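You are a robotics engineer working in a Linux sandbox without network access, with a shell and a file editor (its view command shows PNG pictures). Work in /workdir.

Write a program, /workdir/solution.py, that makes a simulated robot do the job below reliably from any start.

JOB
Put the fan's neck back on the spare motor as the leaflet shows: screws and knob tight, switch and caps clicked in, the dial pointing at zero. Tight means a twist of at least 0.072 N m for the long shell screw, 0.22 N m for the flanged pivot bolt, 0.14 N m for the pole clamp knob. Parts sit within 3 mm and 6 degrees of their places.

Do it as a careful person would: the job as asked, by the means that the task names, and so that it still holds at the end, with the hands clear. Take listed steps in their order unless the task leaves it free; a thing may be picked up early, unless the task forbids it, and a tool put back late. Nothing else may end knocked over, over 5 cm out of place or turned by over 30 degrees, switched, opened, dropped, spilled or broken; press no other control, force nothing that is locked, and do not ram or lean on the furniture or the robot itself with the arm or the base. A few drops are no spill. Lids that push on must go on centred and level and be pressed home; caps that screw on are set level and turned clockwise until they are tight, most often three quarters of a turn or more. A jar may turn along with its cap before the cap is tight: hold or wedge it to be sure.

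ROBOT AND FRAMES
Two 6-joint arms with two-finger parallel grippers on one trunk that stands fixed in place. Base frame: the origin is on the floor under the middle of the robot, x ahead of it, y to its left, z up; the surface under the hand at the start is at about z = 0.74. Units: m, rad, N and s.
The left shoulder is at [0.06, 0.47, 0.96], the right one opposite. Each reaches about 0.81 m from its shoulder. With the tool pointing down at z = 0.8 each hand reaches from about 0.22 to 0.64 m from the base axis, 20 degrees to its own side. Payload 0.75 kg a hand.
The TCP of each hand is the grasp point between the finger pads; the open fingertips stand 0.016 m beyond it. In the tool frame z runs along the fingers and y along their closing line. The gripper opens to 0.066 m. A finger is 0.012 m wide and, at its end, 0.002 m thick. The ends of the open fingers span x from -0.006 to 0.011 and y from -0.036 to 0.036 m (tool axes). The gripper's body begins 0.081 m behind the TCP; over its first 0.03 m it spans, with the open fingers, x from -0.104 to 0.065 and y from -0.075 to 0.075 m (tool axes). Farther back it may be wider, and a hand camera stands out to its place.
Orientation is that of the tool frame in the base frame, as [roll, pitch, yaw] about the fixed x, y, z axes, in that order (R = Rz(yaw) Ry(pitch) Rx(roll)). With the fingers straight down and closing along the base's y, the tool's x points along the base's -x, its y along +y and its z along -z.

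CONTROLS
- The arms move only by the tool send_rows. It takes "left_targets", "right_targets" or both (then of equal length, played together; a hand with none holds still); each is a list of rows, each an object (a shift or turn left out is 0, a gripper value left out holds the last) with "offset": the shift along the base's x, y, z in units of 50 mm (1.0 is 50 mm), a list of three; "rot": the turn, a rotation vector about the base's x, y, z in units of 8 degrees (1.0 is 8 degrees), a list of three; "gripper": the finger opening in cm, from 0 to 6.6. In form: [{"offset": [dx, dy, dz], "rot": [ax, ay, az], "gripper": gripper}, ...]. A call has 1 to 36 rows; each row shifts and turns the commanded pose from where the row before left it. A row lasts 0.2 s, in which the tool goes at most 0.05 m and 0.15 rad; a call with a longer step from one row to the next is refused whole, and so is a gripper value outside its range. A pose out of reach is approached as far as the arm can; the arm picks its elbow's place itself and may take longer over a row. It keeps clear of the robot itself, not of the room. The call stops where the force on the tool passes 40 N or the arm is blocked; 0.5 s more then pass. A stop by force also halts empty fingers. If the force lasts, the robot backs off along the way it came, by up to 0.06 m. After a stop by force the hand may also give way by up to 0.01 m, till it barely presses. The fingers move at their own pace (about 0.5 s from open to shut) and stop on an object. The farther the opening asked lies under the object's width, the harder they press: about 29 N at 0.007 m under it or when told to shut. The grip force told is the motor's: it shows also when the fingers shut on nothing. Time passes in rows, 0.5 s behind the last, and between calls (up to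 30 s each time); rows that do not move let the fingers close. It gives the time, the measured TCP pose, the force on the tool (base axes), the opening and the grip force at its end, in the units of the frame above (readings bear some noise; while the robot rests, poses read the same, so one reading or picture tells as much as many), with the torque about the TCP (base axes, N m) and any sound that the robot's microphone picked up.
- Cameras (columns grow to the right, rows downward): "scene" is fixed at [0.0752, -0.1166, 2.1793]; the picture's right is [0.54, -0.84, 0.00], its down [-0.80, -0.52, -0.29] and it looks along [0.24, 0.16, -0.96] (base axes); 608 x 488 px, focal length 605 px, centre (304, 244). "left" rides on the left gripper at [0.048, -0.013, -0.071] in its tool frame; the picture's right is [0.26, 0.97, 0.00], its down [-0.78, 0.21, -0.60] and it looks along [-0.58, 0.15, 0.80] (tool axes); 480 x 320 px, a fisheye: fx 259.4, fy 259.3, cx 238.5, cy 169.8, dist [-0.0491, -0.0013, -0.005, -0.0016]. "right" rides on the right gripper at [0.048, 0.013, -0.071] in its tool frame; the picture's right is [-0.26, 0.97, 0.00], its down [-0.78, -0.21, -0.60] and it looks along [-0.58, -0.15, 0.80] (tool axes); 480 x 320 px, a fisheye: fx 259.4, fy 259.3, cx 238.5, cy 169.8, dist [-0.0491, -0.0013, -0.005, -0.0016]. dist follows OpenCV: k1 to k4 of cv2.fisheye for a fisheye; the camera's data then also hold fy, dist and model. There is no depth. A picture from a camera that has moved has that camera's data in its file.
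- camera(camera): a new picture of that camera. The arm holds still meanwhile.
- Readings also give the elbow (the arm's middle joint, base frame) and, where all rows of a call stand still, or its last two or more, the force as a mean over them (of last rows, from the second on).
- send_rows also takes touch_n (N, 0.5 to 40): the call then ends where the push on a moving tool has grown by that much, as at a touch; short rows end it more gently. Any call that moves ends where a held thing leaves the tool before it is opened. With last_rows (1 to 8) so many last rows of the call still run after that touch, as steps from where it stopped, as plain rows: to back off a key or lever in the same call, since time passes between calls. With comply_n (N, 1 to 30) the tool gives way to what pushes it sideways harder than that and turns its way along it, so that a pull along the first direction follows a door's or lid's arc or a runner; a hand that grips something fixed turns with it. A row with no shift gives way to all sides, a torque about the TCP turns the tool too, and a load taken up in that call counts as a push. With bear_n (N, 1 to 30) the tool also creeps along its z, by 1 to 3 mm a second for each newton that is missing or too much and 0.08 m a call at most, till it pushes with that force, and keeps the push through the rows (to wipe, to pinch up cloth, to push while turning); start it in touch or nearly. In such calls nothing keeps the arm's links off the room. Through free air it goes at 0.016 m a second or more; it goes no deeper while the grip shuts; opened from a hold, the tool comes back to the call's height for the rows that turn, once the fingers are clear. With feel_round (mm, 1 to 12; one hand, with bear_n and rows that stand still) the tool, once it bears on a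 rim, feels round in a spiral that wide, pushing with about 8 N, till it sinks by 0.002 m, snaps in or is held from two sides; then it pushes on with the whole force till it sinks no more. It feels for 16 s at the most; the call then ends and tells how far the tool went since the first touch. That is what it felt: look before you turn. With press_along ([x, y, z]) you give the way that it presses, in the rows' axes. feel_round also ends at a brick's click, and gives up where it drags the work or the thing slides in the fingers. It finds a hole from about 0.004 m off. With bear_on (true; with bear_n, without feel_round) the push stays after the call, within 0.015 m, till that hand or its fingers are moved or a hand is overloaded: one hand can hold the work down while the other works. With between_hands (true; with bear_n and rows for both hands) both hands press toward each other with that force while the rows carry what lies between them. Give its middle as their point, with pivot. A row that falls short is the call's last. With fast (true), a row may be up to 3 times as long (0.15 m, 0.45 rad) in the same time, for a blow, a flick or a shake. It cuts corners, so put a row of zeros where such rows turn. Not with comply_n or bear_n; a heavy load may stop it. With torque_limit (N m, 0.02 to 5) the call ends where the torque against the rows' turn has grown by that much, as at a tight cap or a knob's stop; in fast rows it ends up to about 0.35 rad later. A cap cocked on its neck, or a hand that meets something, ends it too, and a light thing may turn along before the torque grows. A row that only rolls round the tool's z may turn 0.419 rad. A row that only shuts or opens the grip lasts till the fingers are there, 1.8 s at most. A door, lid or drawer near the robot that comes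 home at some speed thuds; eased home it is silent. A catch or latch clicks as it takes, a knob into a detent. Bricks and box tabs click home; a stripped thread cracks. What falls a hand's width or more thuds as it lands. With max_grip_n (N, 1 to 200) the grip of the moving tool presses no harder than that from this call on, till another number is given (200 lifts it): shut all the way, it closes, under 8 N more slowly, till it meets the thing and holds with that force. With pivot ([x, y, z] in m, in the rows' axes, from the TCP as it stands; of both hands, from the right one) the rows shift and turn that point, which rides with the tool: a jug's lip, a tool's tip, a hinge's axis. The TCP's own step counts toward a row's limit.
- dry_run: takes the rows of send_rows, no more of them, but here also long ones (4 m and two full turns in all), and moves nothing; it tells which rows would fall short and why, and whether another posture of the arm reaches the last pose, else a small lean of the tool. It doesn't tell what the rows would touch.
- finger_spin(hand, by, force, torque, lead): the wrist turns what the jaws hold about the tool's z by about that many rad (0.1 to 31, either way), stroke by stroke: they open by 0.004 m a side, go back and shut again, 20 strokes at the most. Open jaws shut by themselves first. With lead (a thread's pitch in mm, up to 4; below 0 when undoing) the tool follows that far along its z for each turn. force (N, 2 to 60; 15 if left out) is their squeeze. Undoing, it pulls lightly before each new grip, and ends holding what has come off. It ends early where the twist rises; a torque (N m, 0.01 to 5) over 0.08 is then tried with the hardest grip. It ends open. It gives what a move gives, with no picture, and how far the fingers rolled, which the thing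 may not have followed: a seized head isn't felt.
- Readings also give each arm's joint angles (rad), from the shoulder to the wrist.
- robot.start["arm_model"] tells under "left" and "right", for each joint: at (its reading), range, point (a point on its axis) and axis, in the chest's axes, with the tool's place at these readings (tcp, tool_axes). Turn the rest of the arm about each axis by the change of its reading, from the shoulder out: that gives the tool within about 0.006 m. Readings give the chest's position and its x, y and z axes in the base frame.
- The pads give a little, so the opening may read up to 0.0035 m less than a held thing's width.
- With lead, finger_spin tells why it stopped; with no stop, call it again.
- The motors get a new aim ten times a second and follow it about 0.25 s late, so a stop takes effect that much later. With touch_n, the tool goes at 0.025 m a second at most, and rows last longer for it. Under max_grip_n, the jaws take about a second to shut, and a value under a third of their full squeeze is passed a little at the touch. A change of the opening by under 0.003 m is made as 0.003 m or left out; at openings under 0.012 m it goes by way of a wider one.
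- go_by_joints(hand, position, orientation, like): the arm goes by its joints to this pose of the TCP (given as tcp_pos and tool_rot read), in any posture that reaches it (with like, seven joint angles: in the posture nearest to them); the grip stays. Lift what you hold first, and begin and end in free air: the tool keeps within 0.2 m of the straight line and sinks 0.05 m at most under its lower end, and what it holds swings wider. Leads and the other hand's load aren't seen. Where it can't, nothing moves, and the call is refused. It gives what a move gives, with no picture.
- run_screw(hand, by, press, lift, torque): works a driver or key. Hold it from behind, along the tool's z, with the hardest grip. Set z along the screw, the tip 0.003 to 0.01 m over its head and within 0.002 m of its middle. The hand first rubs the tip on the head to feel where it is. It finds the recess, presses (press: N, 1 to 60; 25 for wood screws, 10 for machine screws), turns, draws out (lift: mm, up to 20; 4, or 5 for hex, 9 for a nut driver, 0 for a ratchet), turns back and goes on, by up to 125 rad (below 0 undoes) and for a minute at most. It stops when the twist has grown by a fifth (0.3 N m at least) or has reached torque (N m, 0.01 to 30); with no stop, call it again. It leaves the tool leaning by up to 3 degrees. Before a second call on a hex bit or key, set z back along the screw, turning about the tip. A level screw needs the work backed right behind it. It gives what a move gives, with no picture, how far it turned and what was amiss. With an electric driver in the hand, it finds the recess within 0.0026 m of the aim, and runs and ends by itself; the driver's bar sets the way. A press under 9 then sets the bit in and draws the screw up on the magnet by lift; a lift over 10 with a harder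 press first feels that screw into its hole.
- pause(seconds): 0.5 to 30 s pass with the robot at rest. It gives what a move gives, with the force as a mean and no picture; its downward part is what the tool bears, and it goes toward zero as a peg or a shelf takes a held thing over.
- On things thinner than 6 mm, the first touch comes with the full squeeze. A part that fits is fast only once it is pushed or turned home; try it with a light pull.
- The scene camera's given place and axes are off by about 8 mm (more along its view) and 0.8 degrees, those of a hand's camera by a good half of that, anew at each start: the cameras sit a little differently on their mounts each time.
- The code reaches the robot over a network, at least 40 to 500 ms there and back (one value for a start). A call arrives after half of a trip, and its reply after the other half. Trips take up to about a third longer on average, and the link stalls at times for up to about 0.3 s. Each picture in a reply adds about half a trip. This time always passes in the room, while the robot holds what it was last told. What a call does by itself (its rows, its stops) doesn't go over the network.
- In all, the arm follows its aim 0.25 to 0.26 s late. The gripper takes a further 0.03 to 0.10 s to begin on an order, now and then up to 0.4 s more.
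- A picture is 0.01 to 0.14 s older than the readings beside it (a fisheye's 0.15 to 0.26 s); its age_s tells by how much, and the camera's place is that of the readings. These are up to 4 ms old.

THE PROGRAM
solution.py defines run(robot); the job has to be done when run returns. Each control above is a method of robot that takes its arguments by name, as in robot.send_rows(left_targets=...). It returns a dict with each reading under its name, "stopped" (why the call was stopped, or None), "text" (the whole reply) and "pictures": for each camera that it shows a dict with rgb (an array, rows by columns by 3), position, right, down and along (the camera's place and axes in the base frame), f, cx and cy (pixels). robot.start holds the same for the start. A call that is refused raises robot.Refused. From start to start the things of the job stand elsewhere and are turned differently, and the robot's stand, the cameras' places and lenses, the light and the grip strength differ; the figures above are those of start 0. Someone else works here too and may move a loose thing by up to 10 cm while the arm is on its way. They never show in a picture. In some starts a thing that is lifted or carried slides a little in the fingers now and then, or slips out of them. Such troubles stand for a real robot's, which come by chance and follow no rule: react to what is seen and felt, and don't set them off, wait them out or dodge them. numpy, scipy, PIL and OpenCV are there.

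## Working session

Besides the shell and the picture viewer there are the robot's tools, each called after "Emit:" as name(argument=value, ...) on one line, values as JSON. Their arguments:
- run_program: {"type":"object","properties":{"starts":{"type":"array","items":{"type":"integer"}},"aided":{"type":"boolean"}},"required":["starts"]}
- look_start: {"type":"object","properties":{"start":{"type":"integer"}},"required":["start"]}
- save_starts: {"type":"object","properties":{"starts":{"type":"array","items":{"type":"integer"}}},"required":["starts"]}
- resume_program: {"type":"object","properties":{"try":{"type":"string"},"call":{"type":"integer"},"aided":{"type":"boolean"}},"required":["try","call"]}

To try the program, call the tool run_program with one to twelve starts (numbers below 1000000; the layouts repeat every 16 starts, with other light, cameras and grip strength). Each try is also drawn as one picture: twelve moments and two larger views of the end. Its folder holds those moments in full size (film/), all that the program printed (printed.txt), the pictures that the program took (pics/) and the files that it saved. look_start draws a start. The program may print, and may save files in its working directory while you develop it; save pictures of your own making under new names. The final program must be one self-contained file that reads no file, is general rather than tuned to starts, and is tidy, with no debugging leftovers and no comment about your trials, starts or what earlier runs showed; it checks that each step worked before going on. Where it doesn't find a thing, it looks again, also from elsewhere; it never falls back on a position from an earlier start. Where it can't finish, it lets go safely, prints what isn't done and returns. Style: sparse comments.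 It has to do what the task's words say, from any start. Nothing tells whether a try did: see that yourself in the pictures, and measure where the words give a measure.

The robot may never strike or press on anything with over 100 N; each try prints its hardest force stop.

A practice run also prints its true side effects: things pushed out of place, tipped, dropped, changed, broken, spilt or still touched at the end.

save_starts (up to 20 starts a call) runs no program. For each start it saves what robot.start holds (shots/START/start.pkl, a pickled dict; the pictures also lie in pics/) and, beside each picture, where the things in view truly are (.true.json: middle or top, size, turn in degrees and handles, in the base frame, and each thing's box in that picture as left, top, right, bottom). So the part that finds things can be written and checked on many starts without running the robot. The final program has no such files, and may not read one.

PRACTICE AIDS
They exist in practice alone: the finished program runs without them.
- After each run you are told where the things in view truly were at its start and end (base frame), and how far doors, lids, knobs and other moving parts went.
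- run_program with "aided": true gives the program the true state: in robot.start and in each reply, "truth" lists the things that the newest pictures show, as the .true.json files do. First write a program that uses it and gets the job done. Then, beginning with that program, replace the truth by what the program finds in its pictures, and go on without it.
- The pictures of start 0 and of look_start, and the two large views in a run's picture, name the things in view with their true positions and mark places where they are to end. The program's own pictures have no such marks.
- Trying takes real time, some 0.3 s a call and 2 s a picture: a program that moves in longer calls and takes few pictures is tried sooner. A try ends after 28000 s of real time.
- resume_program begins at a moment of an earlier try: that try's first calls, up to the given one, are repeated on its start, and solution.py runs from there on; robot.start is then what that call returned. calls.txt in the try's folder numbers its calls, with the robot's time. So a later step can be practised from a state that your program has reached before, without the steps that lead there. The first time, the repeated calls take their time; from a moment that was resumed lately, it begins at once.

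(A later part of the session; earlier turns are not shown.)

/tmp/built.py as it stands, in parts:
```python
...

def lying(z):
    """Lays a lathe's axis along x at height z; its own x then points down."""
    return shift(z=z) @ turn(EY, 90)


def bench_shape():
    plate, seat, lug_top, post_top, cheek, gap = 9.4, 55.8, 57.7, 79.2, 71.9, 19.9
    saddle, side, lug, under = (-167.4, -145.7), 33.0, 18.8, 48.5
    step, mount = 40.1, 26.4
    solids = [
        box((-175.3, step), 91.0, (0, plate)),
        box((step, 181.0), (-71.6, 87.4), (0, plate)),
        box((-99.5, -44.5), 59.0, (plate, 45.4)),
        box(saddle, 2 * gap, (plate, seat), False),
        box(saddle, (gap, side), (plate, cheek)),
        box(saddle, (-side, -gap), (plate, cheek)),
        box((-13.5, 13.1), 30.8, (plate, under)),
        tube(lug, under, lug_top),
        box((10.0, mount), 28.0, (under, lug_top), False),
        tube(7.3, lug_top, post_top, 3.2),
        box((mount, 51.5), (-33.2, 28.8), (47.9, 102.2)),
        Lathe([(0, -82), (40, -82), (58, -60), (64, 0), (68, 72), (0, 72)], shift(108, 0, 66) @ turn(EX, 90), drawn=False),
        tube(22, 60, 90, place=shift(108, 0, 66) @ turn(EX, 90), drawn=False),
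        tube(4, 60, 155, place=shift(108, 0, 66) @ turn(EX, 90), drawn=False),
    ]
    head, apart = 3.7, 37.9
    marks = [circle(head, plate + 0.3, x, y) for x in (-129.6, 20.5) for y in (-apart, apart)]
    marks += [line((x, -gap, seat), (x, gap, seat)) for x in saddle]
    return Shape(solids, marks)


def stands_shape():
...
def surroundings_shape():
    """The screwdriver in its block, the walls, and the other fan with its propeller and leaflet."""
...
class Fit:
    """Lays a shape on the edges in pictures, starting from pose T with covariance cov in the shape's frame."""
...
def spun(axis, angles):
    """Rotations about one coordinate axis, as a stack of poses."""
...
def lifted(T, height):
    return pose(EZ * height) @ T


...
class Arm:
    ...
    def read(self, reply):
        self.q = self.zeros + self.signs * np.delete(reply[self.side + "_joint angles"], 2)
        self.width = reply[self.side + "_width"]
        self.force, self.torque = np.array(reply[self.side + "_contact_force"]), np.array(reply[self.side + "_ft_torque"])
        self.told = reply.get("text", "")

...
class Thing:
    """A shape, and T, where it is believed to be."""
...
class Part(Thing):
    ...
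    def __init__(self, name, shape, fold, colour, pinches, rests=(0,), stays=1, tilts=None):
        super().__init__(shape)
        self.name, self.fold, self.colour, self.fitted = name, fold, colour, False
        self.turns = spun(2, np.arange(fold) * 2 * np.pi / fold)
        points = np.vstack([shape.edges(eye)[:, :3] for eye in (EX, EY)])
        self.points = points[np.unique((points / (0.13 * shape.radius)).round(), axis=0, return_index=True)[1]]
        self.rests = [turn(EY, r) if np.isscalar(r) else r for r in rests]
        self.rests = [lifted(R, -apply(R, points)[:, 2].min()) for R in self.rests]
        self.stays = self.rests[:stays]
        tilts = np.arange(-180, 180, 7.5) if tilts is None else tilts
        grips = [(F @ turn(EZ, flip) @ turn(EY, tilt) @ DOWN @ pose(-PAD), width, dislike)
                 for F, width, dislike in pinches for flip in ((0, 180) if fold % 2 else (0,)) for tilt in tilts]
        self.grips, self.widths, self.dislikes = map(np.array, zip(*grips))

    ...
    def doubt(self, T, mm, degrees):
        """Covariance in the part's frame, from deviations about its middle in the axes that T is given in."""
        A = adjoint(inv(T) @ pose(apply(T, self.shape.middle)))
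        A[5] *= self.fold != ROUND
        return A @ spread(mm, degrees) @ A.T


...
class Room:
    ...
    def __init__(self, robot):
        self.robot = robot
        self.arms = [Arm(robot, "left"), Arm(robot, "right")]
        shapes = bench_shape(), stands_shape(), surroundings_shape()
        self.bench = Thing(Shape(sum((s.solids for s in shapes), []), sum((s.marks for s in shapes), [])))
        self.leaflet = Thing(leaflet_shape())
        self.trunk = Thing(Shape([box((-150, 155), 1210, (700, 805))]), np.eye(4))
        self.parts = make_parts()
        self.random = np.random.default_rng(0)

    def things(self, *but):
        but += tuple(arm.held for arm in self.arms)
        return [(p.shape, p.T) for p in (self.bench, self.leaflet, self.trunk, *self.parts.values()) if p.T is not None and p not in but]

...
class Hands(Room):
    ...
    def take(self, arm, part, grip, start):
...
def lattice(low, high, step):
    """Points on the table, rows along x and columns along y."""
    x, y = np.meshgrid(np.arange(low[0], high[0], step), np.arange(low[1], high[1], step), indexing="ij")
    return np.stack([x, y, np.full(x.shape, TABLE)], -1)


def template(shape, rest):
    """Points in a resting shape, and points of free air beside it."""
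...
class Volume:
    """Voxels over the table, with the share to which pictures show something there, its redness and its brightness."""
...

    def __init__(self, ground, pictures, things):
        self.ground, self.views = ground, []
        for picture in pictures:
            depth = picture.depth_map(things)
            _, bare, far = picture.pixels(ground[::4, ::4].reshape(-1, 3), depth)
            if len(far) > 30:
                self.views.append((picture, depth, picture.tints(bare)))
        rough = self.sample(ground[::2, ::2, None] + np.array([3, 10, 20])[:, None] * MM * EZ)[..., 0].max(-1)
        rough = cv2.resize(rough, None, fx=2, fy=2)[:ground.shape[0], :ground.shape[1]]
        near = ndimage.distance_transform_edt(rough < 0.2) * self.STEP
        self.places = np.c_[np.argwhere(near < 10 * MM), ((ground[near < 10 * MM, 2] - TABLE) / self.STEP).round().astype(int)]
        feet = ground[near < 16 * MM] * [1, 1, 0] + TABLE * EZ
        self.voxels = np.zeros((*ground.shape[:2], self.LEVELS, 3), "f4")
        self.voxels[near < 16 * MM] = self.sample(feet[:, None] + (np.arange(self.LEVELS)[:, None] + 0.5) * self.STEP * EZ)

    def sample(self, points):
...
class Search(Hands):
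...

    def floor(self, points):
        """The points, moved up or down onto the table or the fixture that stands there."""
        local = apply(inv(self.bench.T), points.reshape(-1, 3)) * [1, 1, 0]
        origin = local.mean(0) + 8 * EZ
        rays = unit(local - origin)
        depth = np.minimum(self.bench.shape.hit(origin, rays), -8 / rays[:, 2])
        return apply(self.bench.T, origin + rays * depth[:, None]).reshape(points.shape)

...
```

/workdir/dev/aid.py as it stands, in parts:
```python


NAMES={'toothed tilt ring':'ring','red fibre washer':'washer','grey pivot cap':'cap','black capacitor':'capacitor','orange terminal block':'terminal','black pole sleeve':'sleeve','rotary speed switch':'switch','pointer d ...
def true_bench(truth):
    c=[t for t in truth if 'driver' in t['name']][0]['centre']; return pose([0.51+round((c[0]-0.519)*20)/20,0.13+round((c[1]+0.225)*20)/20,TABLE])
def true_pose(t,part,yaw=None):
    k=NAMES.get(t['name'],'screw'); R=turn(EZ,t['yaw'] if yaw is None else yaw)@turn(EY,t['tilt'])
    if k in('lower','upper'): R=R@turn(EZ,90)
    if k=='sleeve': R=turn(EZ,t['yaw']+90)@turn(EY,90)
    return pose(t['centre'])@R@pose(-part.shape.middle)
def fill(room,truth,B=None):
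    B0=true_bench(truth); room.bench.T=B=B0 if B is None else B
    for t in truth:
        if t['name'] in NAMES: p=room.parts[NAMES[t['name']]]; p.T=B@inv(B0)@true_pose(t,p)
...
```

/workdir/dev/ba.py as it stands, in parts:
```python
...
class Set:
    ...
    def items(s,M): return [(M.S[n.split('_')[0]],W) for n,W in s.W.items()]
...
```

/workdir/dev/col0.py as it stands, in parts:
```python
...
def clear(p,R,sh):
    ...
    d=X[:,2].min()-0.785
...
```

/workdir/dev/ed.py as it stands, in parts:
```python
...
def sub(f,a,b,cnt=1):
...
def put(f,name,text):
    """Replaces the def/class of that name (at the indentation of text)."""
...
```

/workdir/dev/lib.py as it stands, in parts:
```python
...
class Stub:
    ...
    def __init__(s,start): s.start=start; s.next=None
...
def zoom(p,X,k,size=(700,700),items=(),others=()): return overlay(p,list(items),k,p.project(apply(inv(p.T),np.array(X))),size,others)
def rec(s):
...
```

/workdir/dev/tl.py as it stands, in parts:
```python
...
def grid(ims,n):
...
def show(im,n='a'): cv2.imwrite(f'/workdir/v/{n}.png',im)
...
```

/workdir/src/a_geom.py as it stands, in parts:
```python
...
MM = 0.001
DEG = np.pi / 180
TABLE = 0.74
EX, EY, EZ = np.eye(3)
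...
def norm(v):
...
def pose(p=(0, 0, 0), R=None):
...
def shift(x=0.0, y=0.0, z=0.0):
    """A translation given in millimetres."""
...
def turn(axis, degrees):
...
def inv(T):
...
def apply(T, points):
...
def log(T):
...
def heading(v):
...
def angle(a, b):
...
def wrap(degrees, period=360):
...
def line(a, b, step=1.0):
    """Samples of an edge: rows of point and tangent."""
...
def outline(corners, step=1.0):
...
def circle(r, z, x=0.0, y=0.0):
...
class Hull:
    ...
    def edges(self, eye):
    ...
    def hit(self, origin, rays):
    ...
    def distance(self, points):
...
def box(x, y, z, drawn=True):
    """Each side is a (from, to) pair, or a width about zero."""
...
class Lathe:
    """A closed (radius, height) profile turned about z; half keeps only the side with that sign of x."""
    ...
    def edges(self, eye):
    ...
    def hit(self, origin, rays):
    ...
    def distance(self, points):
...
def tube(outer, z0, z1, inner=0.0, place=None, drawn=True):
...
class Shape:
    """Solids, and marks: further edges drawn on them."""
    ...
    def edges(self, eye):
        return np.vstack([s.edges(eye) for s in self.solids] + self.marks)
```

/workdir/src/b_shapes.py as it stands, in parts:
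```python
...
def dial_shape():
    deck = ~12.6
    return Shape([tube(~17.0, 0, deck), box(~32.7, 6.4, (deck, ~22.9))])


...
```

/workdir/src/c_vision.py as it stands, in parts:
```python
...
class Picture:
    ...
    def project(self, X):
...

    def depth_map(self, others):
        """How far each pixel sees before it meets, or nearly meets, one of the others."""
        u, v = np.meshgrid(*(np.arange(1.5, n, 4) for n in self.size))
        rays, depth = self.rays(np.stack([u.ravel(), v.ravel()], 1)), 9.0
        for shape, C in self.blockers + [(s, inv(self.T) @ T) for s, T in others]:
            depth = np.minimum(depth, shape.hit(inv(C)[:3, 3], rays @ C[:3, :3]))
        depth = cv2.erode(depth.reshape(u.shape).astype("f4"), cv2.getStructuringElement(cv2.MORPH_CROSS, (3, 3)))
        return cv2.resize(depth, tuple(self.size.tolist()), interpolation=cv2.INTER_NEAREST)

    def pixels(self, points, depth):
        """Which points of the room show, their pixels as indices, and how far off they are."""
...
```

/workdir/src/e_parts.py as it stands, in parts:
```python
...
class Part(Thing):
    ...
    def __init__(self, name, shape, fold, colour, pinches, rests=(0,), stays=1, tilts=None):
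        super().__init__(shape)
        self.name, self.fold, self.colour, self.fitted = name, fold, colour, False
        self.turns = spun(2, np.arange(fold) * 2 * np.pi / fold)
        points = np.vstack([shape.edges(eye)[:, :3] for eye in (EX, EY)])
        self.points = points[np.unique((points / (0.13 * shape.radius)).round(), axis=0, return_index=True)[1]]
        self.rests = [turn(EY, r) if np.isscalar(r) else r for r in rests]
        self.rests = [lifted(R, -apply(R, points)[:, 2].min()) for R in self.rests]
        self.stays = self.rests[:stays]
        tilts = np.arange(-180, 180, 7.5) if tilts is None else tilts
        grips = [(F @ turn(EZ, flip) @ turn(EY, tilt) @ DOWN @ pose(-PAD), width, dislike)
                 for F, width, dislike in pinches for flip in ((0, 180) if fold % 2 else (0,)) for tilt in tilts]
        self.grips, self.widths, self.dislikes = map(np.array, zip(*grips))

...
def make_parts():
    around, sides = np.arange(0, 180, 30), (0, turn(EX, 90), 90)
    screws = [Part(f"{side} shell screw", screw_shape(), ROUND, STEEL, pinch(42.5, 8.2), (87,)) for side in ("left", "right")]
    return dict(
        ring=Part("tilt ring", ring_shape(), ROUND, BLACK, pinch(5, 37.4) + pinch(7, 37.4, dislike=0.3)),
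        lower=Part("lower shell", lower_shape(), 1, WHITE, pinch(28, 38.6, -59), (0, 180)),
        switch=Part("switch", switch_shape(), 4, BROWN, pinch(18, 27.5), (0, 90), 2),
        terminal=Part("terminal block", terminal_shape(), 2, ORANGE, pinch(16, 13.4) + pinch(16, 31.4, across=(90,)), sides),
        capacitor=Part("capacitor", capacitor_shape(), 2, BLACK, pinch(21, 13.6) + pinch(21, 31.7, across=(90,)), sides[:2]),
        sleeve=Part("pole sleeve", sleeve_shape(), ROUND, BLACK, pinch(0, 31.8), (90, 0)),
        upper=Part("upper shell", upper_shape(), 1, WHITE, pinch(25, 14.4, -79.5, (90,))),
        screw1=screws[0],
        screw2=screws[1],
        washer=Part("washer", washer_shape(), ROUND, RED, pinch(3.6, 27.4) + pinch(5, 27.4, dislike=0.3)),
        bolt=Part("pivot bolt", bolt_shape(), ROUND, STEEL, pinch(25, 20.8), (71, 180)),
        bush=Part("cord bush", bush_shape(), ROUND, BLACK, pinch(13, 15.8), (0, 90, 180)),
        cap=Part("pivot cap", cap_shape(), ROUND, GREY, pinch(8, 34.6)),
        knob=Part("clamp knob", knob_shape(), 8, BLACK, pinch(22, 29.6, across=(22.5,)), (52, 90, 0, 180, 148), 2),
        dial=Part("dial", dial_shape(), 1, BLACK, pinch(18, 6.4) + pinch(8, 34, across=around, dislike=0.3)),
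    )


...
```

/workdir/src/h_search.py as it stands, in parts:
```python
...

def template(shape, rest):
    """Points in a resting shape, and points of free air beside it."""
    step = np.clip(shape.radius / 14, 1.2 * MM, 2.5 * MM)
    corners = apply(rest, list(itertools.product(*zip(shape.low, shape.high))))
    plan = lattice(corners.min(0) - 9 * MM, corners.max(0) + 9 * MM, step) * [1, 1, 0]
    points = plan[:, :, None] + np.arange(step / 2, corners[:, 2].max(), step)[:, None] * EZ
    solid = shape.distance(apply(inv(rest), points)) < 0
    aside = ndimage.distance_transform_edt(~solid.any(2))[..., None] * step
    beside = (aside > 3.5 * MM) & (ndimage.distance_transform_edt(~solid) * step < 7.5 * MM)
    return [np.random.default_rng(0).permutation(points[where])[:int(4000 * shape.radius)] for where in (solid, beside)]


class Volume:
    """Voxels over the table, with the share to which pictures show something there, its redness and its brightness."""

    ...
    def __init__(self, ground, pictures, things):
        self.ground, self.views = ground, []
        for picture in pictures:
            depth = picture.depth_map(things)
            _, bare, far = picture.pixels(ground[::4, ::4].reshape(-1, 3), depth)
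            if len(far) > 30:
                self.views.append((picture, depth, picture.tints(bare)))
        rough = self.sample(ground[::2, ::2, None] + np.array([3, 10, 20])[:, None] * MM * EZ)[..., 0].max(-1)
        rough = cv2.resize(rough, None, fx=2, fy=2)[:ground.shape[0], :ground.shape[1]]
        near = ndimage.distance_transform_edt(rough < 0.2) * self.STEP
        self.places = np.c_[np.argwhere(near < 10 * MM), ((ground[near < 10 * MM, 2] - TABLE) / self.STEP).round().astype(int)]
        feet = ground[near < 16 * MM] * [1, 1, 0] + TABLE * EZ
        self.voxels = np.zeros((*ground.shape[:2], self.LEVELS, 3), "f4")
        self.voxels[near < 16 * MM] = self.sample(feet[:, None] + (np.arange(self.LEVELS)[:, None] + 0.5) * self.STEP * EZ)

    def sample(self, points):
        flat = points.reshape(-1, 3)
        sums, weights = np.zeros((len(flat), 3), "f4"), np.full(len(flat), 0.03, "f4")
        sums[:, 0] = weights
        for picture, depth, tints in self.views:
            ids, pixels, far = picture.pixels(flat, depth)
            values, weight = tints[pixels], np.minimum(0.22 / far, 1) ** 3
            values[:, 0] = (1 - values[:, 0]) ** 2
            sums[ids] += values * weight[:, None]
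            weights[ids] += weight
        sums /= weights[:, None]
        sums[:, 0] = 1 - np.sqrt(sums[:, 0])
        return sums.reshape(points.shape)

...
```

View /workdir/v/a.png

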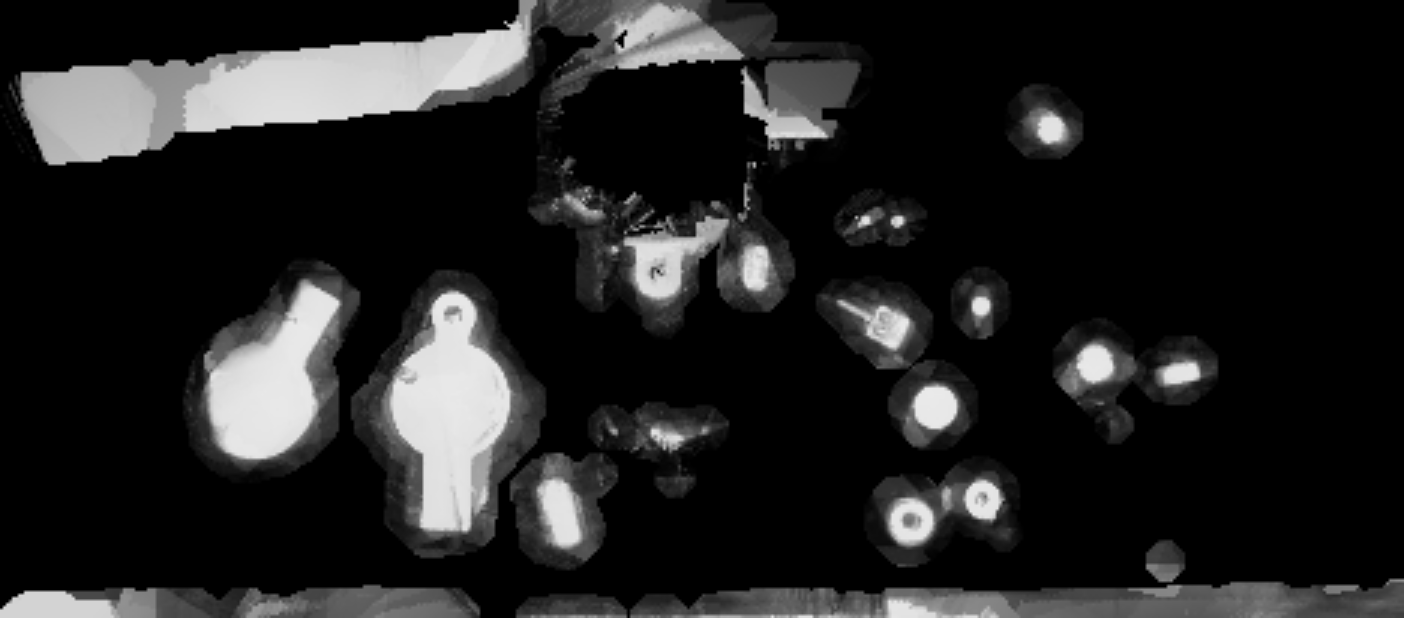

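```bash
cd /workdir/dev; export OMP_NUM_THREADS=1 OPENBLAS_NUM_THREADS=1; python - <<'E'
from ed import *
put('b','bench_shape','''
def cradle_shape():
    plate, seat, cheek, gap, side, step, saddle = 9.4, 55.8, 71.9, 19.9, 33.0, 40.1, (-167.4, -145.7)
    solids = [
        box((-175.3, step), 91.0, (0, plate)),
        box((step, 181.0), (-71.6, 87.4), (0, plate)),
        box((-99.5, -44.5), 59.0, (plate, 45.4)),
        box(saddle, 2 * gap, (plate, seat), False),
        box(saddle, (gap, side), (plate, cheek)),
        box(saddle, (-side, -gap), (plate, cheek)),
        box((-13.5, 13.1), 30.8, (plate, 48.5)),
    ]
    marks = [circle(3.7, plate + 0.3, x, y) for x in (-129.6, 20.5) for y in (-37.9, 37.9)]
    marks += [line((x, -gap, seat), (x, gap, seat)) for x in saddle]
    return Shape(solids, marks)


def motor_shape():
    under, lug_top, mount, axis = 48.5, 57.7, 26.4, shift(108, 0, 66) @ turn(EX, 90)
    return Shape([
        tube(18.8, under, lug_top),
        box((10.0, mount), 28.0, (under, lug_top), False),
        tube(7.3, lug_top, 79.2, 3.2),
        box((mount, 51.5), (-33.2, 28.8), (47.9, 102.2)),
        Lathe([(0, -82), (40, -82), (58, -60), (64, 0), (68, 72), (0, 72)], axis, drawn=False),
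        tube(22, 60, 90, place=axis, drawn=False),
        tube(4, 60, 155, place=axis, drawn=False),
    ])
''')
sub('a','''        return np.vstack([s.edges(eye) for s in self.solids] + self.marks)
''','''        return np.vstack([s.edges(eye) for s in self.solids] + self.marks)

    def __add__(self, other):
        return Shape(self.solids + other.solids, self.marks + other.marks)
''')
sub('f','''        shapes = bench_shape(), stands_shape(), surroundings_shape()
        self.bench = Thing(Shape(sum((s.solids for s in shapes), []), sum((s.marks for s in shapes), [])))
''','''        fixtures = cradle_shape() + stands_shape()
        self.wood = fixtures + Shape([box(*TOP, (-20, 0))])
        self.bench = Thing(fixtures + motor_shape() + surroundings_shape())
''')
sub('b','def lying(z):','''TOP = (-290, 385), (-900, 625)


def lying(z):''')
sub('b','''    return Shape([tube(~17.0, 0, deck), box(~32.7, 6.4, (deck, ~22.9))])''','''    stripe = outline([(x, y, 23) for x, y in ((4.5, -1.4), (16, -1.4), (16, 1.4), (4.5, 1.4))])
    return Shape([tube(~17.0, 0, deck), box(~32.7, 6.4, (deck, ~22.9))], [stripe])''')
put('c','depth_map','''
    def depth_map(self, backdrop, others):
        """How far each pixel sees, or zero where it doesn't end on the backdrop."""
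        u, v = np.meshgrid(*(np.arange(1.5, n, 4) for n in self.size))
        rays = self.rays(np.stack([u.ravel(), v.ravel()], 1))
        seen = [(s, inv(self.T) @ T) for s, T in [backdrop, *others]] + self.blockers
        depths = np.array([shape.hit(inv(C)[:3, 3], rays @ C[:3, :3]) for shape, C in seen], "f4")
        depth = np.where(depths[0] < depths.min(0) + 2 * MM, depths[0], 0).reshape(u.shape)
        depth = cv2.erode(depth, cv2.getStructuringElement(cv2.MORPH_CROSS, (3, 3)))
        return cv2.resize(depth, tuple(self.size.tolist()), interpolation=cv2.INTER_NEAREST)
''')
sub('h','def __init__(self, ground, pictures, things):','def __init__(self, ground, pictures, wood, things):')
sub('h','picture.depth_map(things)','picture.depth_map(wood, things)')
put('h','guesses','''
    def merits(self, part, points):
        """For each place, how well a template laid there agrees with what shows."""
        strides = np.array([self.voxels.shape[1] * self.LEVELS, self.LEVELS, 1])
        voxels, places = self.voxels.reshape(-1, 3), (self.places @ strides)[:, None]
        inner, outer = (np.floor(p / self.STEP + [0.5, 0.5, 0]).astype(int) @ strides for p in points)
        first = voxels.take(places + inner[:16], 0, mode="clip").mean(1)
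        merits = 1 / (1 + (((first[:, 1:] - part.colour) / [0.3, 1.5]) ** 2).sum(1) ** 2)
        likely = merits * first[:, 0] > 0.15
        inside, outside = (voxels.take(3 * (places[likely] + offsets), mode="clip").mean(1) for offsets in (inner, outer))
        merits[likely] *= inside - outside
        return merits * likely

    def guesses(self, part):
        """The likeliest poses of a part in each way that it can rest, as pairs of merit and pose."""
        for rest in part.rests if len(self.places) else ():
            rest = pose(apply(rest, part.shape.middle) * [-1, -1, 0]) @ rest
            points, fold = template(part.shape, rest), part.fold if abs(rest[2, 2]) > 0.99 else 1
            yaws = np.arange(0, 360 / fold, 15 if part.shape.radius < 0.05 else 6)
            merits = np.array([self.merits(part, [apply(turn(EZ, yaw), p) for p in points]) for yaw in yaws])
            least = max(0.1, 0.45 * merits.max())
            for _ in range(8):
                i, j = np.unravel_index(merits.argmax(), merits.shape)
                near = np.linalg.norm(self.places[:, :2] - self.places[j, :2], axis=1) * self.STEP < max(part.shape.radius, 22 * MM)
                for opposite in range(1 + (fold == 1)):
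                    if opposite:
                        i, j = np.unravel_index((merits * near * (np.abs(wrap(yaws - yaws[i])) > 70)[:, None]).argmax(), merits.shape)
                    if merits[i, j] > least:
                        yield merits[i, j], pose(self.ground[tuple(self.places[j, :2])]) @ turn(EZ, yaws[i]) @ rest
                merits[:, near] = 0

    def showing(self, point, count=4):
        """The pictures that show a point from nearest."""
        found = [p for p, depth, _ in self.views if len(p.pixels(point[None], depth)[0])]
        return sorted(found, key=lambda p: norm(p.T[:3, 3] - point))[:count]
''')
put('e','alike','')
E
cat > p9.py <<'E'
from lib import *
for s in map(int,sys.argv[1:]):
    job,P=rec(s); t0=time.time(); B=job.bench.T[:2,3]; TR={NAMES[t['name']]:t for t in job.truth if t['name'] in NAMES}
    for t in job.truth:
        if 'leaf' in t['name'] and t['centre'][1]>0: job.leaflet.T=pose([*t['centre'][:2],TABLE])@turn(EZ,t['yaw']+90)
    V=Volume(job.floor(lattice(B+(-.285,-.62),B+(.23,.55),Volume.STEP)),P,(job.wood,job.bench.T),job.things()); t1=time.time(); R=[]
    for k,part in job.parts.items():
        if 'screw' in k: continue
        for m,T in V.guesses(part):
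            f=Fit(part.shape,T,part.doubt(T,(2,2,1),(1,1,8)),V.showing(apply(T,part.shape.middle)),job.things(),(2,1)); c=apply(f.T,part.shape.middle); n=min(TR,key=lambda n:norm(c-TR[n]['centre']))
            d=norm(c-TR[n]['centre']); R.append((f.score+.3*m,k,n if d<.05 else 'none',d*1e3,angle(T[:3,2],EZ),m*100,f.score*100))
    R.sort(reverse=True); print(s,'%.1f %.1f'%(t1-t0,time.time()-t1),len(V.places),len(R))
    for n in [*TR,'none']:
        L=[r for r in R if r[2]==n]; good=[r for r in L if r[1]==n and r[3]<3]; bad=[r for r in L if r not in good]
        if not good or bad and good[0][0]-bad[0][0]<.1 or good[0][6]<33: print(' ',n[:5],*['| %.5s %.0fmm t%.0f m%.0f f%.0f'%(r[1],*r[3:]) for r in L[:3]])
    show(cv2.resize((V.voxels[::-1,::-1,:,0].max(2)*255).astype('u1'),None,fx=3,fy=3))
E
python p9.py 32 33 34 35 36 37 38 39 > /tmp/o1 & python p9.py 40 41 42 43 44 45 46 47 > /tmp/o2; wait; cat /tmp/o1 /tmp/o2
```

```text
32 2.9 18.0 18461 207
  switc | switc 25mm t90 m37 f40 | switc 24mm t0 m36 f33 | switc 24mm t90 m40 f31
  knob | knob 9mm t52 m63 f29 | knob 13mm t180 m54 f24 | knob 16mm t148 m66 f19
  none | upper 56mm t0 m38 f24 | bolt 95mm t71 m37 f24 | bolt 67mm t180 m46 f21
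33 3.1 19.2 17417 208
  capac | capac 12mm t90 m34 f30 | capac 13mm t90 m39 f28 | knob 4mm t0 m48 f19
  termi | termi 5mm t90 m34 f25 | termi 6mm t90 m42 f21 | termi 5mm t90 m42 f13
  switc | switc 1mm t0 m34 f42 | switc 24mm t90 m37 f38 | switc 23mm t90 m39 f35
  bolt | bolt 1mm t71 m49 f29 | bush 9mm t0 m35 f26 | bolt 11mm t180 m42 f20
  none | bolt 205mm t71 m38 f34 | bolt 212mm t71 m36 f28 | bolt 89mm t71 m35 f26
34 2.5 17.4 15221 194
  switc | switc 24mm t90 m40 f38 | switc 24mm t90 m39 f37 | switc 24mm t90 m36 f37
  bolt | bolt 1mm t71 m40 f27 | sleev 21mm t90 m27 f23 | bolt 12mm t71 m29 f18
  none | upper 57mm t0 m44 f33 | cap 69mm t0 m53 f18 | bolt 107mm t71 m34 f19
35 3.0 19.6 18730 222
  switc | switc 25mm t90 m45 f39 | switc 24mm t90 m47 f38 | switc 24mm t0 m41 f34
  none | bolt 229mm t71 m43 f18 | cap 67mm t0 m54 f14 | bolt 256mm t71 m41 f17
36 2.6 22.6 22475 228
  switc | switc 25mm t90 m43 f45 | switc 24mm t90 m37 f43 | switc 25mm t0 m39 f39
  none | cap 63mm t0 m56 f18 | bolt 232mm t71 m35 f22 | bolt 70mm t180 m36 f17
37 2.6 16.2 16645 209
  washe | washe 4mm t0 m67 f38 | termi 1mm t90 m42 f13 | switc 26mm t0 m42 f13
  switc | switc 34mm t90 m43 f34 | switc 23mm t90 m44 f32 | switc 24mm t90 m37 f32
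  none | upper 58mm t0 m41 f33 | cap 70mm t0 m52 f22 | bolt 88mm t180 m42 f16
38 2.2 15.1 17957 226
  switc | switc 24mm t90 m41 f25 | switc 24mm t90 m38 f25 | switc 24mm t90 m41 f24
  bolt | bolt 1mm t71 m46 f30 | bolt 11mm t71 m35 f11
  knob | knob 3mm t148 m51 f21 | knob 8mm t0 m52 f17 | knob 8mm t148 m51 f14
  none | capac 200mm t0 m57 f12 | bolt 84mm t180 m44 f14 | cap 64mm t0 m46 f13
39 2.3 14.3 16496 212
  switc | switc 2mm t90 m41 f31 | switc 25mm t90 m43 f29 | switc 24mm t0 m38 f27
  none | capac 137mm t0 m61 f18 | knob 137mm t90 m57 f12 | bolt 68mm t180 m47 f14
40 3.2 19.7 21876 218
  switc | switc 24mm t90 m48 f52 | switc 24mm t0 m43 f45 | switc 24mm t90 m30 f46
  none | capac 204mm t0 m38 f25 | bolt 71mm t180 m44 f22 | bolt 66mm t71 m36 f21
41 2.5 18.8 18682 212
  switc | switc 24mm t90 m45 f33 | switc 24mm t90 m38 f33 | switc 24mm t90 m47 f29
  bolt | bolt 1mm t71 m53 f32 | bolt 13mm t180 m41 f19 | bolt 11mm t71 m42 f13
  none | upper 58mm t0 m41 f34 | bolt 216mm t71 m37 f20 | cap 64mm t0 m38 f19
42 2.5 18.0 17483 211
  switc | switc 24mm t90 m39 f31 | switc 25mm t90 m36 f31 | switc 24mm t90 m39 f29
  bolt | bolt 2mm t71 m57 f27 | bolt 11mm t180 m46 f13 | bolt 11mm t71 m43 f10
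  none | bolt 178mm t71 m31 f23 | bolt 94mm t180 m44 f18 | cap 61mm t0 m56 f14
43 2.7 19.2 19372 226
  switc | switc 24mm t90 m40 f36 | switc 34mm t90 m40 f34 | termi 24mm t90 m49 f31
  dial | dial 1mm t0 m61 f30 | dial 1mm t0 m60 f28 | capac 4mm t90 m59 f20
  none | sleev 152mm t90 m21 f34 | knob 176mm t52 m47 f21 | bolt 88mm t180 m38 f20
44 2.6 17.6 17347 212
  switc | switc 24mm t90 m35 f33 | switc 24mm t90 m37 f29 | switc 24mm t0 m33 f28
  bolt | bolt 2mm t71 m50 f28 | bolt 9mm t180 m45 f17 | bolt 6mm t71 m41 f15
  none | bolt 213mm t71 m34 f34 | bolt 223mm t71 m39 f25 | cap 63mm t0 m42 f16
45 2.8 16.4 17431 205
  switc | switc 24mm t90 m42 f36 | switc 24mm t0 m39 f35 | termi 24mm t90 m27 f25
  bolt | bolt 2mm t71 m62 f33 | bolt 10mm t180 m54 f20 | bolt 8mm t71 m48 f13
  dial | dial 1mm t0 m55 f32 | dial 1mm t0 m56 f32 | knob 11mm t148 m65 f20
  none | bolt 146mm t71 m36 f32 | bolt 142mm t71 m38 f26 | cap 65mm t0 m41 f17
46 2.2 15.2 18108 207
  switc | switc 24mm t90 m38 f41 | switc 24mm t90 m37 f33 | switc 24mm t90 m35 f33
  bolt | bolt 2mm t71 m55 f29 | bolt 11mm t180 m37 f17 | bolt 12mm t71 m40 f12
  none | bolt 218mm t71 m38 f35 | bolt 86mm t71 m39 f31 | cap 64mm t0 m48 f20
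47 2.5 21.3 24949 224
  switc | switc 24mm t90 m37 f42 | switc 24mm t90 m37 f41 | switc 24mm t90 m29 f44
  none | bolt 195mm t180 m38 f25 | cap 66mm t0 m58 f19 | sleev 81mm t90 m20 f24
```

```bash
cd /workdir/dev; export OMP_NUM_THREADS=1 OPENBLAS_NUM_THREADS=1; python - <<'E'
from ed import *
put('h','template','''
def template(shape, rest):
    """Points in a resting shape, and points of free air beside it; thin limbs get more than their share."""
    step = np.clip(shape.radius / 20, 1.2 * MM, 2.5 * MM)
    corners = apply(rest, list(itertools.product(*zip(shape.low, shape.high))))
    plan = lattice(corners.min(0) - 9 * MM, corners.max(0) + 9 * MM, step) * [1, 1, 0]
    points = plan[:, :, None] + np.arange(step / 2, corners[:, 2].max(), step)[:, None] * EZ
    solid = shape.distance(apply(inv(rest), points)) < 0
    aside = ndimage.distance_transform_edt(~solid.any(2))[..., None] * step
    beside = (aside > 3.5 * MM) & (ndimage.distance_transform_edt(~solid) * step < 7.5 * MM)
    bulk = ndimage.gaussian_filter(solid * 1.0, 4 * MM / step)
    order = np.random.default_rng(0).exponential(size=solid.shape) * np.where(solid, bulk, 1)
    return [points[where][order[where].argsort()[:int(4000 * shape.radius)]] for where in (solid, beside)]
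''')
sub('h','''    def sample(self, points):
        flat = points.reshape(-1, 3)
        sums, weights = np.zeros((len(flat), 3), "f4"), np.full(len(flat), 0.03, "f4")
        sums[:, 0] = weights
''','''    def sample(self, points, unseen=0.0):
        flat = points.reshape(-1, 3)
        sums, weights = np.zeros((len(flat), 3), "f4"), np.full(len(flat), 0.03, "f4")
        sums[:, 0] = weights * (1 - unseen) ** 2
''')
sub('h','+ 0.5) * self.STEP * EZ)','+ 0.5) * self.STEP * EZ, 0.4)')
sub('e','''self.rests = [turn(EY, r) if np.isscalar(r) else r for r in rests]
        self.rests = [lifted(R, -apply(R, points)[:, 2].min()) for R in self.rests]''','''self.rests = [turn(EY, r) if np.isscalar(r) else r for r in rests]
        self.rests = [lifted(R, -(points @ R[2, :3]).min()) for R in self.rests]''')
sub('e','(52, 90, 0, 180, 148)','(52, 90, 0, 180, 148, shift(z=-10.5))')
E
sed -i 's/R.append((f.score+.3\*m,k,n if d<.05 else .none.,d\*1e3,angle(T\[:3,2\],EZ),m\*100,f.score\*100))/R.append((f.score+.3*m,k,n if d<.07 else "none",d*1e3,angle(T[:3,2],EZ),m*100,f.score*100,f.count,f.T))/; s/f%.0f.%(r\[1\],\*r\[3:\])/f%.0f n%d'"'"'%(r[1],*r[3:8])/; s/R.sort(reverse=True)/R.sort(key=lambda r:-r[0])/' p9.py
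python - <<'E'
s=open('p9.py').read().replace('for s in map','ims=[]\nfor s in map').replace("for r in L[:3]])\n","for r in L[:3]]); r=L[0]; pt=job.parts[r[1]]; c=apply(r[8],pt.shape.middle); ims+=[lab(zoom(p,c,norm(p.T[:3,3]-c)*10,(230,230),[(pt.shape,r[8])],job.things()),'%d %s'%(s,n)) for p in V.showing(c,2)]\n")
s=s[:s.index('    show(')]+"    show(cv2.resize((V.voxels[::-1,::-1,3,0]*255).astype('u1'),None,fx=3,fy=3),'b')\nshow(grid(ims,6))\n"
open('p9.py','w').write(s)
E
python p9.py 38 43 46 33
```

```text
38 2.4 19.2 17957 238
  bolt | bolt 1mm t71 m39 f30 n235 | bolt 12mm t71 m29 f14 n251
  dial | dial 1mm t0 m56 f33 n598 | knob 9mm t0 m59 f23 n280 | knob 8mm t148 m57 f22 n473
  knob | knob 17mm t0 m37 f29 n282 | knob 0mm t148 m56 f21 n420 | knob 9mm t52 m48 f14 n283
  none | bolt 90mm t71 m37 f15 n263 | bolt 84mm t180 m40 f14 n328 | capac 200mm t90 m42 f13 n46
43 2.4 19.7 19372 246
  dial | dial 1mm t0 m59 f31 n503 | dial 1mm t0 m58 f30 n515 | knob 10mm t0 m68 f23 n240
  knob | knob 13mm t0 m69 f50 n238 | knob 1mm t180 m62 f49 n396 | knob 5mm t52 m59 f25 n250
  none | bolt 190mm t71 m34 f29 n42 | bush 173mm t90 m38 f21 n36 | bolt 70mm t71 m41 f19 n287
46 2.6 21.0 18108 218
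  switc | switc 0mm t90 m34 f46 n464 | switc 24mm t90 m35 f41 n453 | switc 24mm t0 m37 f35 n474
  bolt | bolt 2mm t71 m48 f29 n268 | bolt 10mm t71 m36 f18 n255 | bolt 11mm t180 m36 f16 n300
  none | cap 73mm t0 m56 f19 n419 | bolt 74mm t180 m36 f20 n307 | bolt 84mm t180 m36 f17 n249
33 2.5 19.6 17417 218
  switc | switc 1mm t0 m36 f43 n573 | switc 23mm t90 m35 f37 n518 | switc 23mm t90 m35 f35 n534
  bolt | bolt 1mm t71 m42 f30 n266 | bush 4mm t90 m35 f32 n221 | bush 9mm t0 m33 f27 n255
  none | bolt 215mm t71 m34 f27 n47 | bolt 215mm t71 m34 f26 n44 | bolt 201mm t71 m33 f23 n44
```

View /workdir/v/a.png

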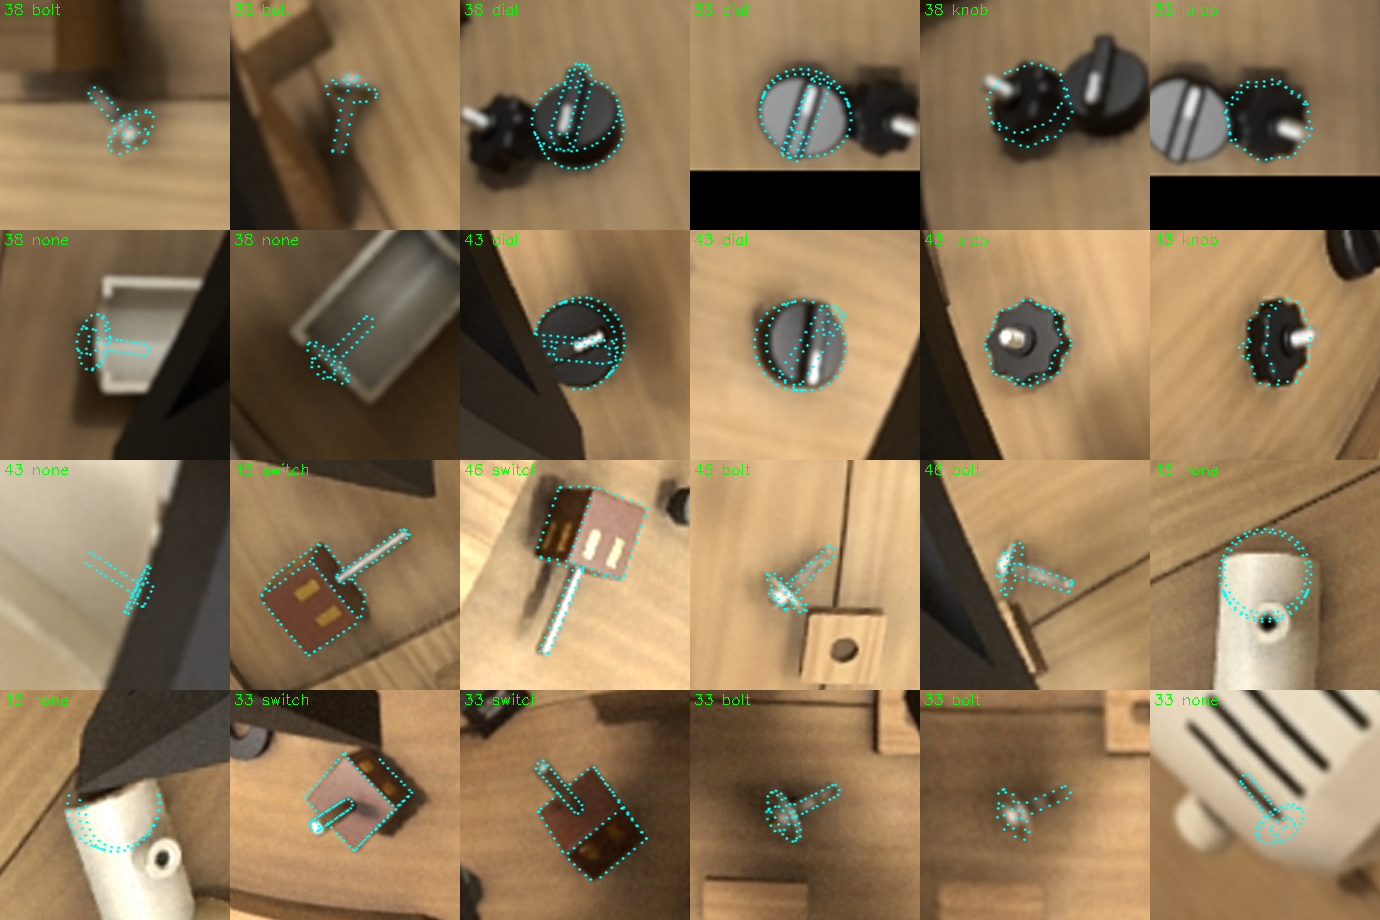

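```bash
cd /workdir/dev; export OMP_NUM_THREADS=1 OPENBLAS_NUM_THREADS=1; python - <<'E'
from ed import *
sub('e','(52, 90, 0, 180, 148, shift(z=-10.5))','(52, 90, 0, 180, 148)')
sub('h','''        near = ndimage.distance_transform_edt(rough < 0.2) * self.STEP
''','''        near = ndimage.distance_transform_edt(rough < 0.2) * self.STEP + (ground[..., 2] > TABLE + 47 * MM)
''')
sub('h','''def template(''','''def pointing(T, pictures):
    """The dial's pose, turned so that its x axis lies along the white stripe."""
    turns = spun(2, np.arange(0, 360, 3) * DEG)
    spokes = (T @ turns @ np.array([[r * MM, 0, 23 * MM, 1] for r in (6, 8, 10, 12, 14)]).T).transpose(0, 2, 1)[..., :3]
    brightness = np.zeros(len(turns))
    for picture in pictures:
        uv = picture.project(apply(inv(picture.T), spokes)).astype("f4")
        blue = cv2.remap(picture.rgb, uv, None, cv2.INTER_LINEAR)[..., 2].astype(float)
        brightness += np.median(blue - np.maximum(np.roll(blue, 7, 0), np.roll(blue, -7, 0)), 1)
    return T @ turns[brightness.argmax()]


def template(''')
sub('h','''    def floor(self''','''    def volume(self, pictures, low, high):
        return Volume(self.floor(lattice(low, high, Volume.STEP)), pictures, (self.wood, self.bench.T), self.things())

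    def find_leaflet(self, pictures):
        """Slides the leaflet's foot about till it covers no wood and has wood before and beside it."""
        rough, self.leaflet.T = self.leaflet.T, None
        low = rough[:2, 3] - (0.2, 0.32)
        volume = self.volume(pictures, low, low + (0.36, 0.5))
        covered = volume.sample(volume.ground, 0.5)[..., 0]
        guesses = np.array([rough @ shift(x, y) @ turn(EZ, a) for x in range(-10, 150, 6) for y in range(-50, 70, 10) for a in range(-16, 17, 2)])
        merits = 0
        for sign, x, y in ((1, -90, -202), (-1, -103, -218)):
            points = np.vstack([line((x, y, 0), (x, 100, 0), 8), line((x, y, 0), (0, y, 0), 8)])[:, :3]
            cells = ((guesses[:, :2, :3] @ points.T + guesses[:, :2, 3:] - low[:, None]) / Volume.STEP).transpose(1, 0, 2)
            merits = merits + sign * ndimage.map_coordinates(covered, cells, order=0, cval=0.5).mean(1)
        note("leaflet", merits.max())
        self.leaflet.T = guesses[merits.argmax()] if merits.max() > 0.3 else rough

    def holes(self, part):
        """Where a part would stand in the rack."""
        places = {"knob": [(-263.7, 15.6)], "screw": [(-172, 4), (-200, 4)]}.get(part.name.split()[-1], [])
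        return [self.bench.T @ shift(45, y, z) for y, z in places]

    def locate(self, parts, pictures, low, high):
        """Looks for parts in a patch of the table; those that don't show stay without a pose."""
        volume, found = self.volume(pictures, low, high), []
        for part in parts:
            for merit, T in [*volume.guesses(part), *((0.4, T @ turn(EZ, a)) for T in self.holes(part) for a in (0, 22))]:
                views = volume.showing(apply(T, part.shape.middle) + 8 * MM * EZ)
                if part is self.parts["dial"]:
                    T = pointing(T, views)
                fit = Fit(part.shape, T, part.doubt(T, (2, 2, 0.7), (0.7, 0.7, 8)), views, self.things(), (2, 1))
                found.append(((fit.score - 0.12) * fit.count ** 0.3 + merit, part, fit, views))
        note("found", found)
        for worth, part, fit, views in sorted(found, key=lambda f: -f[0]):
            if part.T is None and worth > 0.9 and fit.count > 80 and not self.clashes(part, fit.T):
                leaning = Fit(part.shape, fit.T, part.doubt(fit.T, (1.5, 1.5, 2.5), (12, 12, 5)), views, self.things(), (2, 1, 1))
                part.T = leaning.T if leaning.score > 1.2 * fit.score else fit.T
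                part.sure = worth > 1.7

    def clashes(self, part, T):
        """Whether a part at that pose would share its place with another."""
        middle = apply(T, part.shape.middle)
        for other in self.parts.values():
            if other.T is not None:
                for a, A, point in ((other, other.T, middle), (part, T, apply(other.T, other.shape.middle))):
                    if (np.abs(apply(inv(A), point) - a.shape.middle) < 0.4 * (a.shape.high - a.shape.low)).all() or norm(point - apply(A, a.shape.middle)) < 12 * MM:
                        return True
        return False

    def floor(self''')
sub('e','self.fitted = name','self.sure = name')
E
sed -i 's/\.fitted/.sure/g' lib.py hooks.py
cat > p9.py <<'E'
import lib
from lib import *
N=int(os.environ.get('N',18)); ims=[]; FOUND=[]
def note(*a):
    if a[0]=='found': FOUND.extend(a[1])
    if a[0]=='leaflet': print('leaflet %.2f'%a[1],end=' ')
lib.note=note
for s in map(int,sys.argv[1:]):
    job,P=rec(s); t0=time.time(); B=job.bench.T[:2,3]; TR={NAMES[t['name']]:t for t in job.truth if t['name'] in NAMES}; FOUND.clear(); print(s,end=' ')
    rank=[int(x) for x in re.findall(r'rank (\d+)',open(glob.glob(f'../runs/02[12]_start{s}/log.txt')[0]).read())]; P=P[:8]+[p for p,r in zip(P[8:],rank) if r<N]
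    job.leaflet.T=job.bench.T@shift(140,340); job.find_leaflet(P)
    for t in job.truth:
        if 'leaf' in t['name'] and t['centre'][1]>0: print(((job.leaflet.T[:2,3]-t['centre'][:2])*1e3).round(),round(heading(job.leaflet.T[:3,0])-t['yaw']-90),end='')
    rest=[k for k in job.parts if k not in('lower','upper','screw1','screw2','bolt')]
    for g in (('lower','upper'),rest,('screw1','screw2','bolt')): job.locate([job.parts[k] for k in g],P,B+(-.29,-.62),B+(.23,.55))
    print(' %.0fs'%(time.time()-t0),len(FOUND))
    for k,part in job.parts.items():
        t=TR.get(k) or min([t for t in job.truth if 'shell screw' in t['name']],key=lambda t:part.T is not None and norm(part.T[:3,3]-t['centre']))
        W=sorted([(w,norm(apply(f.T,part.shape.middle)-t['centre'])*1e3) for w,p,f,_ in FOUND if p is part],reverse=True); good=max([w for w,d in W if d<5],default=0); bad=max([w for w,d in W if d>=5 and not('screw' in k and d<32)],default=0)
        if part.T is None: print('   MISSING',k,np.array(W[:3]).round(1).tolist()); continue
        c=apply(part.T,part.shape.middle); d=norm(c-t['centre'])*1e3; dt=0 if k=='sleeve' else angle(part.T[:3,2],EZ)-t['tilt']; dy=0
        if t['tilt']==0 and k!='sleeve': dy=wrap(heading(part.T[:3,0])-t['yaw']-{'lower':90,'upper':90,'dial':180}.get(k,0),360/part.fold)*(part.fold<24)
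        if d>2.2 or abs(dt)>4 or abs(dy)>4 or good-bad<.4 or good<1.5: print('   %s d%.1f tilt%.0f yaw%.0f worth %.1f next %.1f'%(k,d,dt,dy,good,bad))
    pickle.dump({k:p.T for k,p in job.parts.items()},open(f'/tmp/found{s}.pkl','wb'))
E
python p9.py 32 33 34 35 36 37 38 39 > /tmp/o1 & python p9.py 40 41 42 43 44 45 46 47 > /tmp/o2; wait; cat /tmp/o1 /tmp/o2
```

```text
32 leaflet 0.81 [ 3. -9.] -1 25s 250
   screw1 d28.0 tilt0 yaw0 worth 1.4 next 1.0
   screw2 d0.5 tilt0 yaw0 worth 1.4 next 1.0
   knob d0.9 tilt0 yaw-22 worth 2.2 next 1.4
33 leaflet 0.74 [1. 2.] -1 26s 258
   switch d0.8 tilt0 yaw-0 worth 2.4 next 2.0
   MISSING capacitor [[1.0, 252.8], [1.0, 246.9], [0.9, 251.0]]
   screw1 d264.4 tilt87 yaw0 worth 1.1 next 1.2
   screw2 d0.4 tilt0 yaw0 worth 1.1 next 1.2
   bolt d0.4 tilt0 yaw0 worth 1.4 next 0.9
   knob d0.8 tilt0 yaw21 worth 2.7 next 1.3
34 leaflet 0.67 [ 3. 15.] 0 25s 256
   screw2 d0.3 tilt0 yaw0 worth 1.0 next 1.1
   bolt d1.1 tilt0 yaw0 worth 1.5 next 0.7
   knob d0.8 tilt0 yaw-20 worth 2.1 next 0.9
35 leaflet 0.85 [ 1. -3.] 0 28s 270
   screw2 d0.6 tilt0 yaw0 worth 1.4 next 1.3
   knob d0.4 tilt0 yaw22 worth 2.4 next 1.2
36 leaflet 0.64  24s 251
   knob d0.4 tilt0 yaw22 worth 2.7 next 1.1
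37 leaflet 0.76 [ 0. -7.] 1 25s 251
   screw1 d27.8 tilt0 yaw0 worth 1.7 next 1.4
   screw2 d0.3 tilt0 yaw0 worth 1.7 next 1.4
   washer d0.7 tilt-4 yaw0 worth 2.3 next 0.0
   MISSING bolt [[1.1, 282.1], [0.6, 264.8], [0.5, 282.3]]
   knob d0.1 tilt0 yaw-21 worth 2.1 next 1.1
38 leaflet 0.66 [ 0. -7.] 0 29s 272
   screw2 d0.6 tilt0 yaw0 worth 1.3 next 0.3
   bolt d0.6 tilt0 yaw0 worth 1.3 next 0.7
   knob d0.9 tilt3 yaw0 worth 1.1 next 1.1
39 leaflet 0.83 [ 0. -8.] 0 28s 257
   screw2 d0.6 tilt0 yaw0 worth 1.4 next 1.2
   knob d0.6 tilt0 yaw21 worth 2.2 next 1.4
40 leaflet 0.79 [2. 0.] 0 27s 271
   switch d24.1 tilt0 yaw0 worth 2.8 next 2.9
   screw1 d0.3 tilt0 yaw0 worth 1.8 next 1.8
   screw2 d0.4 tilt0 yaw-0 worth 1.6 next 1.8
   knob d0.3 tilt0 yaw22 worth 2.3 next 1.5
41 leaflet 0.68 [ 0. -1.] 0 27s 258
   screw2 d1.0 tilt0 yaw0 worth 1.4 next 1.0
   bolt d0.8 tilt0 yaw0 worth 1.4 next 0.6
   knob d0.7 tilt0 yaw21 worth 2.3 next 1.1
42 leaflet 0.77 [ 2. -5.] 0 29s 258
   sleeve d1.9 tilt0 yaw0 worth 0.0 next 1.0
   screw2 d1.1 tilt0 yaw0 worth 1.1 next 1.2
   bolt d0.8 tilt1 yaw0 worth 1.3 next 1.2
   knob d1.1 tilt0 yaw21 worth 2.6 next 0.9
43 leaflet 0.71 [4. 4.] -1 26s 279
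44 leaflet 0.68 [ 2. -3.] 0 23s 258
   screw1 d0.8 tilt0 yaw0 worth 1.7 next 1.7
   screw2 d0.7 tilt0 yaw0 worth 1.5 next 1.7
   bolt d2.3 tilt-14 yaw0 worth 1.3 next 0.9
   knob d0.9 tilt0 yaw22 worth 2.6 next 1.5
45 leaflet 0.81 [ -1. -10.] 0 27s 240
   screw1 d0.3 tilt0 yaw0 worth 1.4 next 1.0
   screw2 d0.3 tilt0 yaw0 worth 1.2 next 1.0
   knob d0.3 tilt0 yaw22 worth 3.1 next 1.1
46 leaflet 0.80 [ 2. -3.] -2 30s 245
   switch d0.3 tilt-0 yaw0 worth 2.5 next 2.2
   screw1 d0.5 tilt0 yaw0 worth 2.2 next 2.1
   screw2 d0.7 tilt0 yaw-0 worth 1.5 next 2.1
   bolt d1.7 tilt0 yaw0 worth 1.4 next 1.1
   knob d0.5 tilt0 yaw-21 worth 2.8 next 1.2
47 leaflet 0.73  33s 244
   screw1 d0.8 tilt0 yaw0 worth 1.4 next 0.9
   screw2 d0.8 tilt0 yaw0 worth 1.4 next 0.9
   knob d1.0 tilt0 yaw-21 worth 2.5 next 1.6
```

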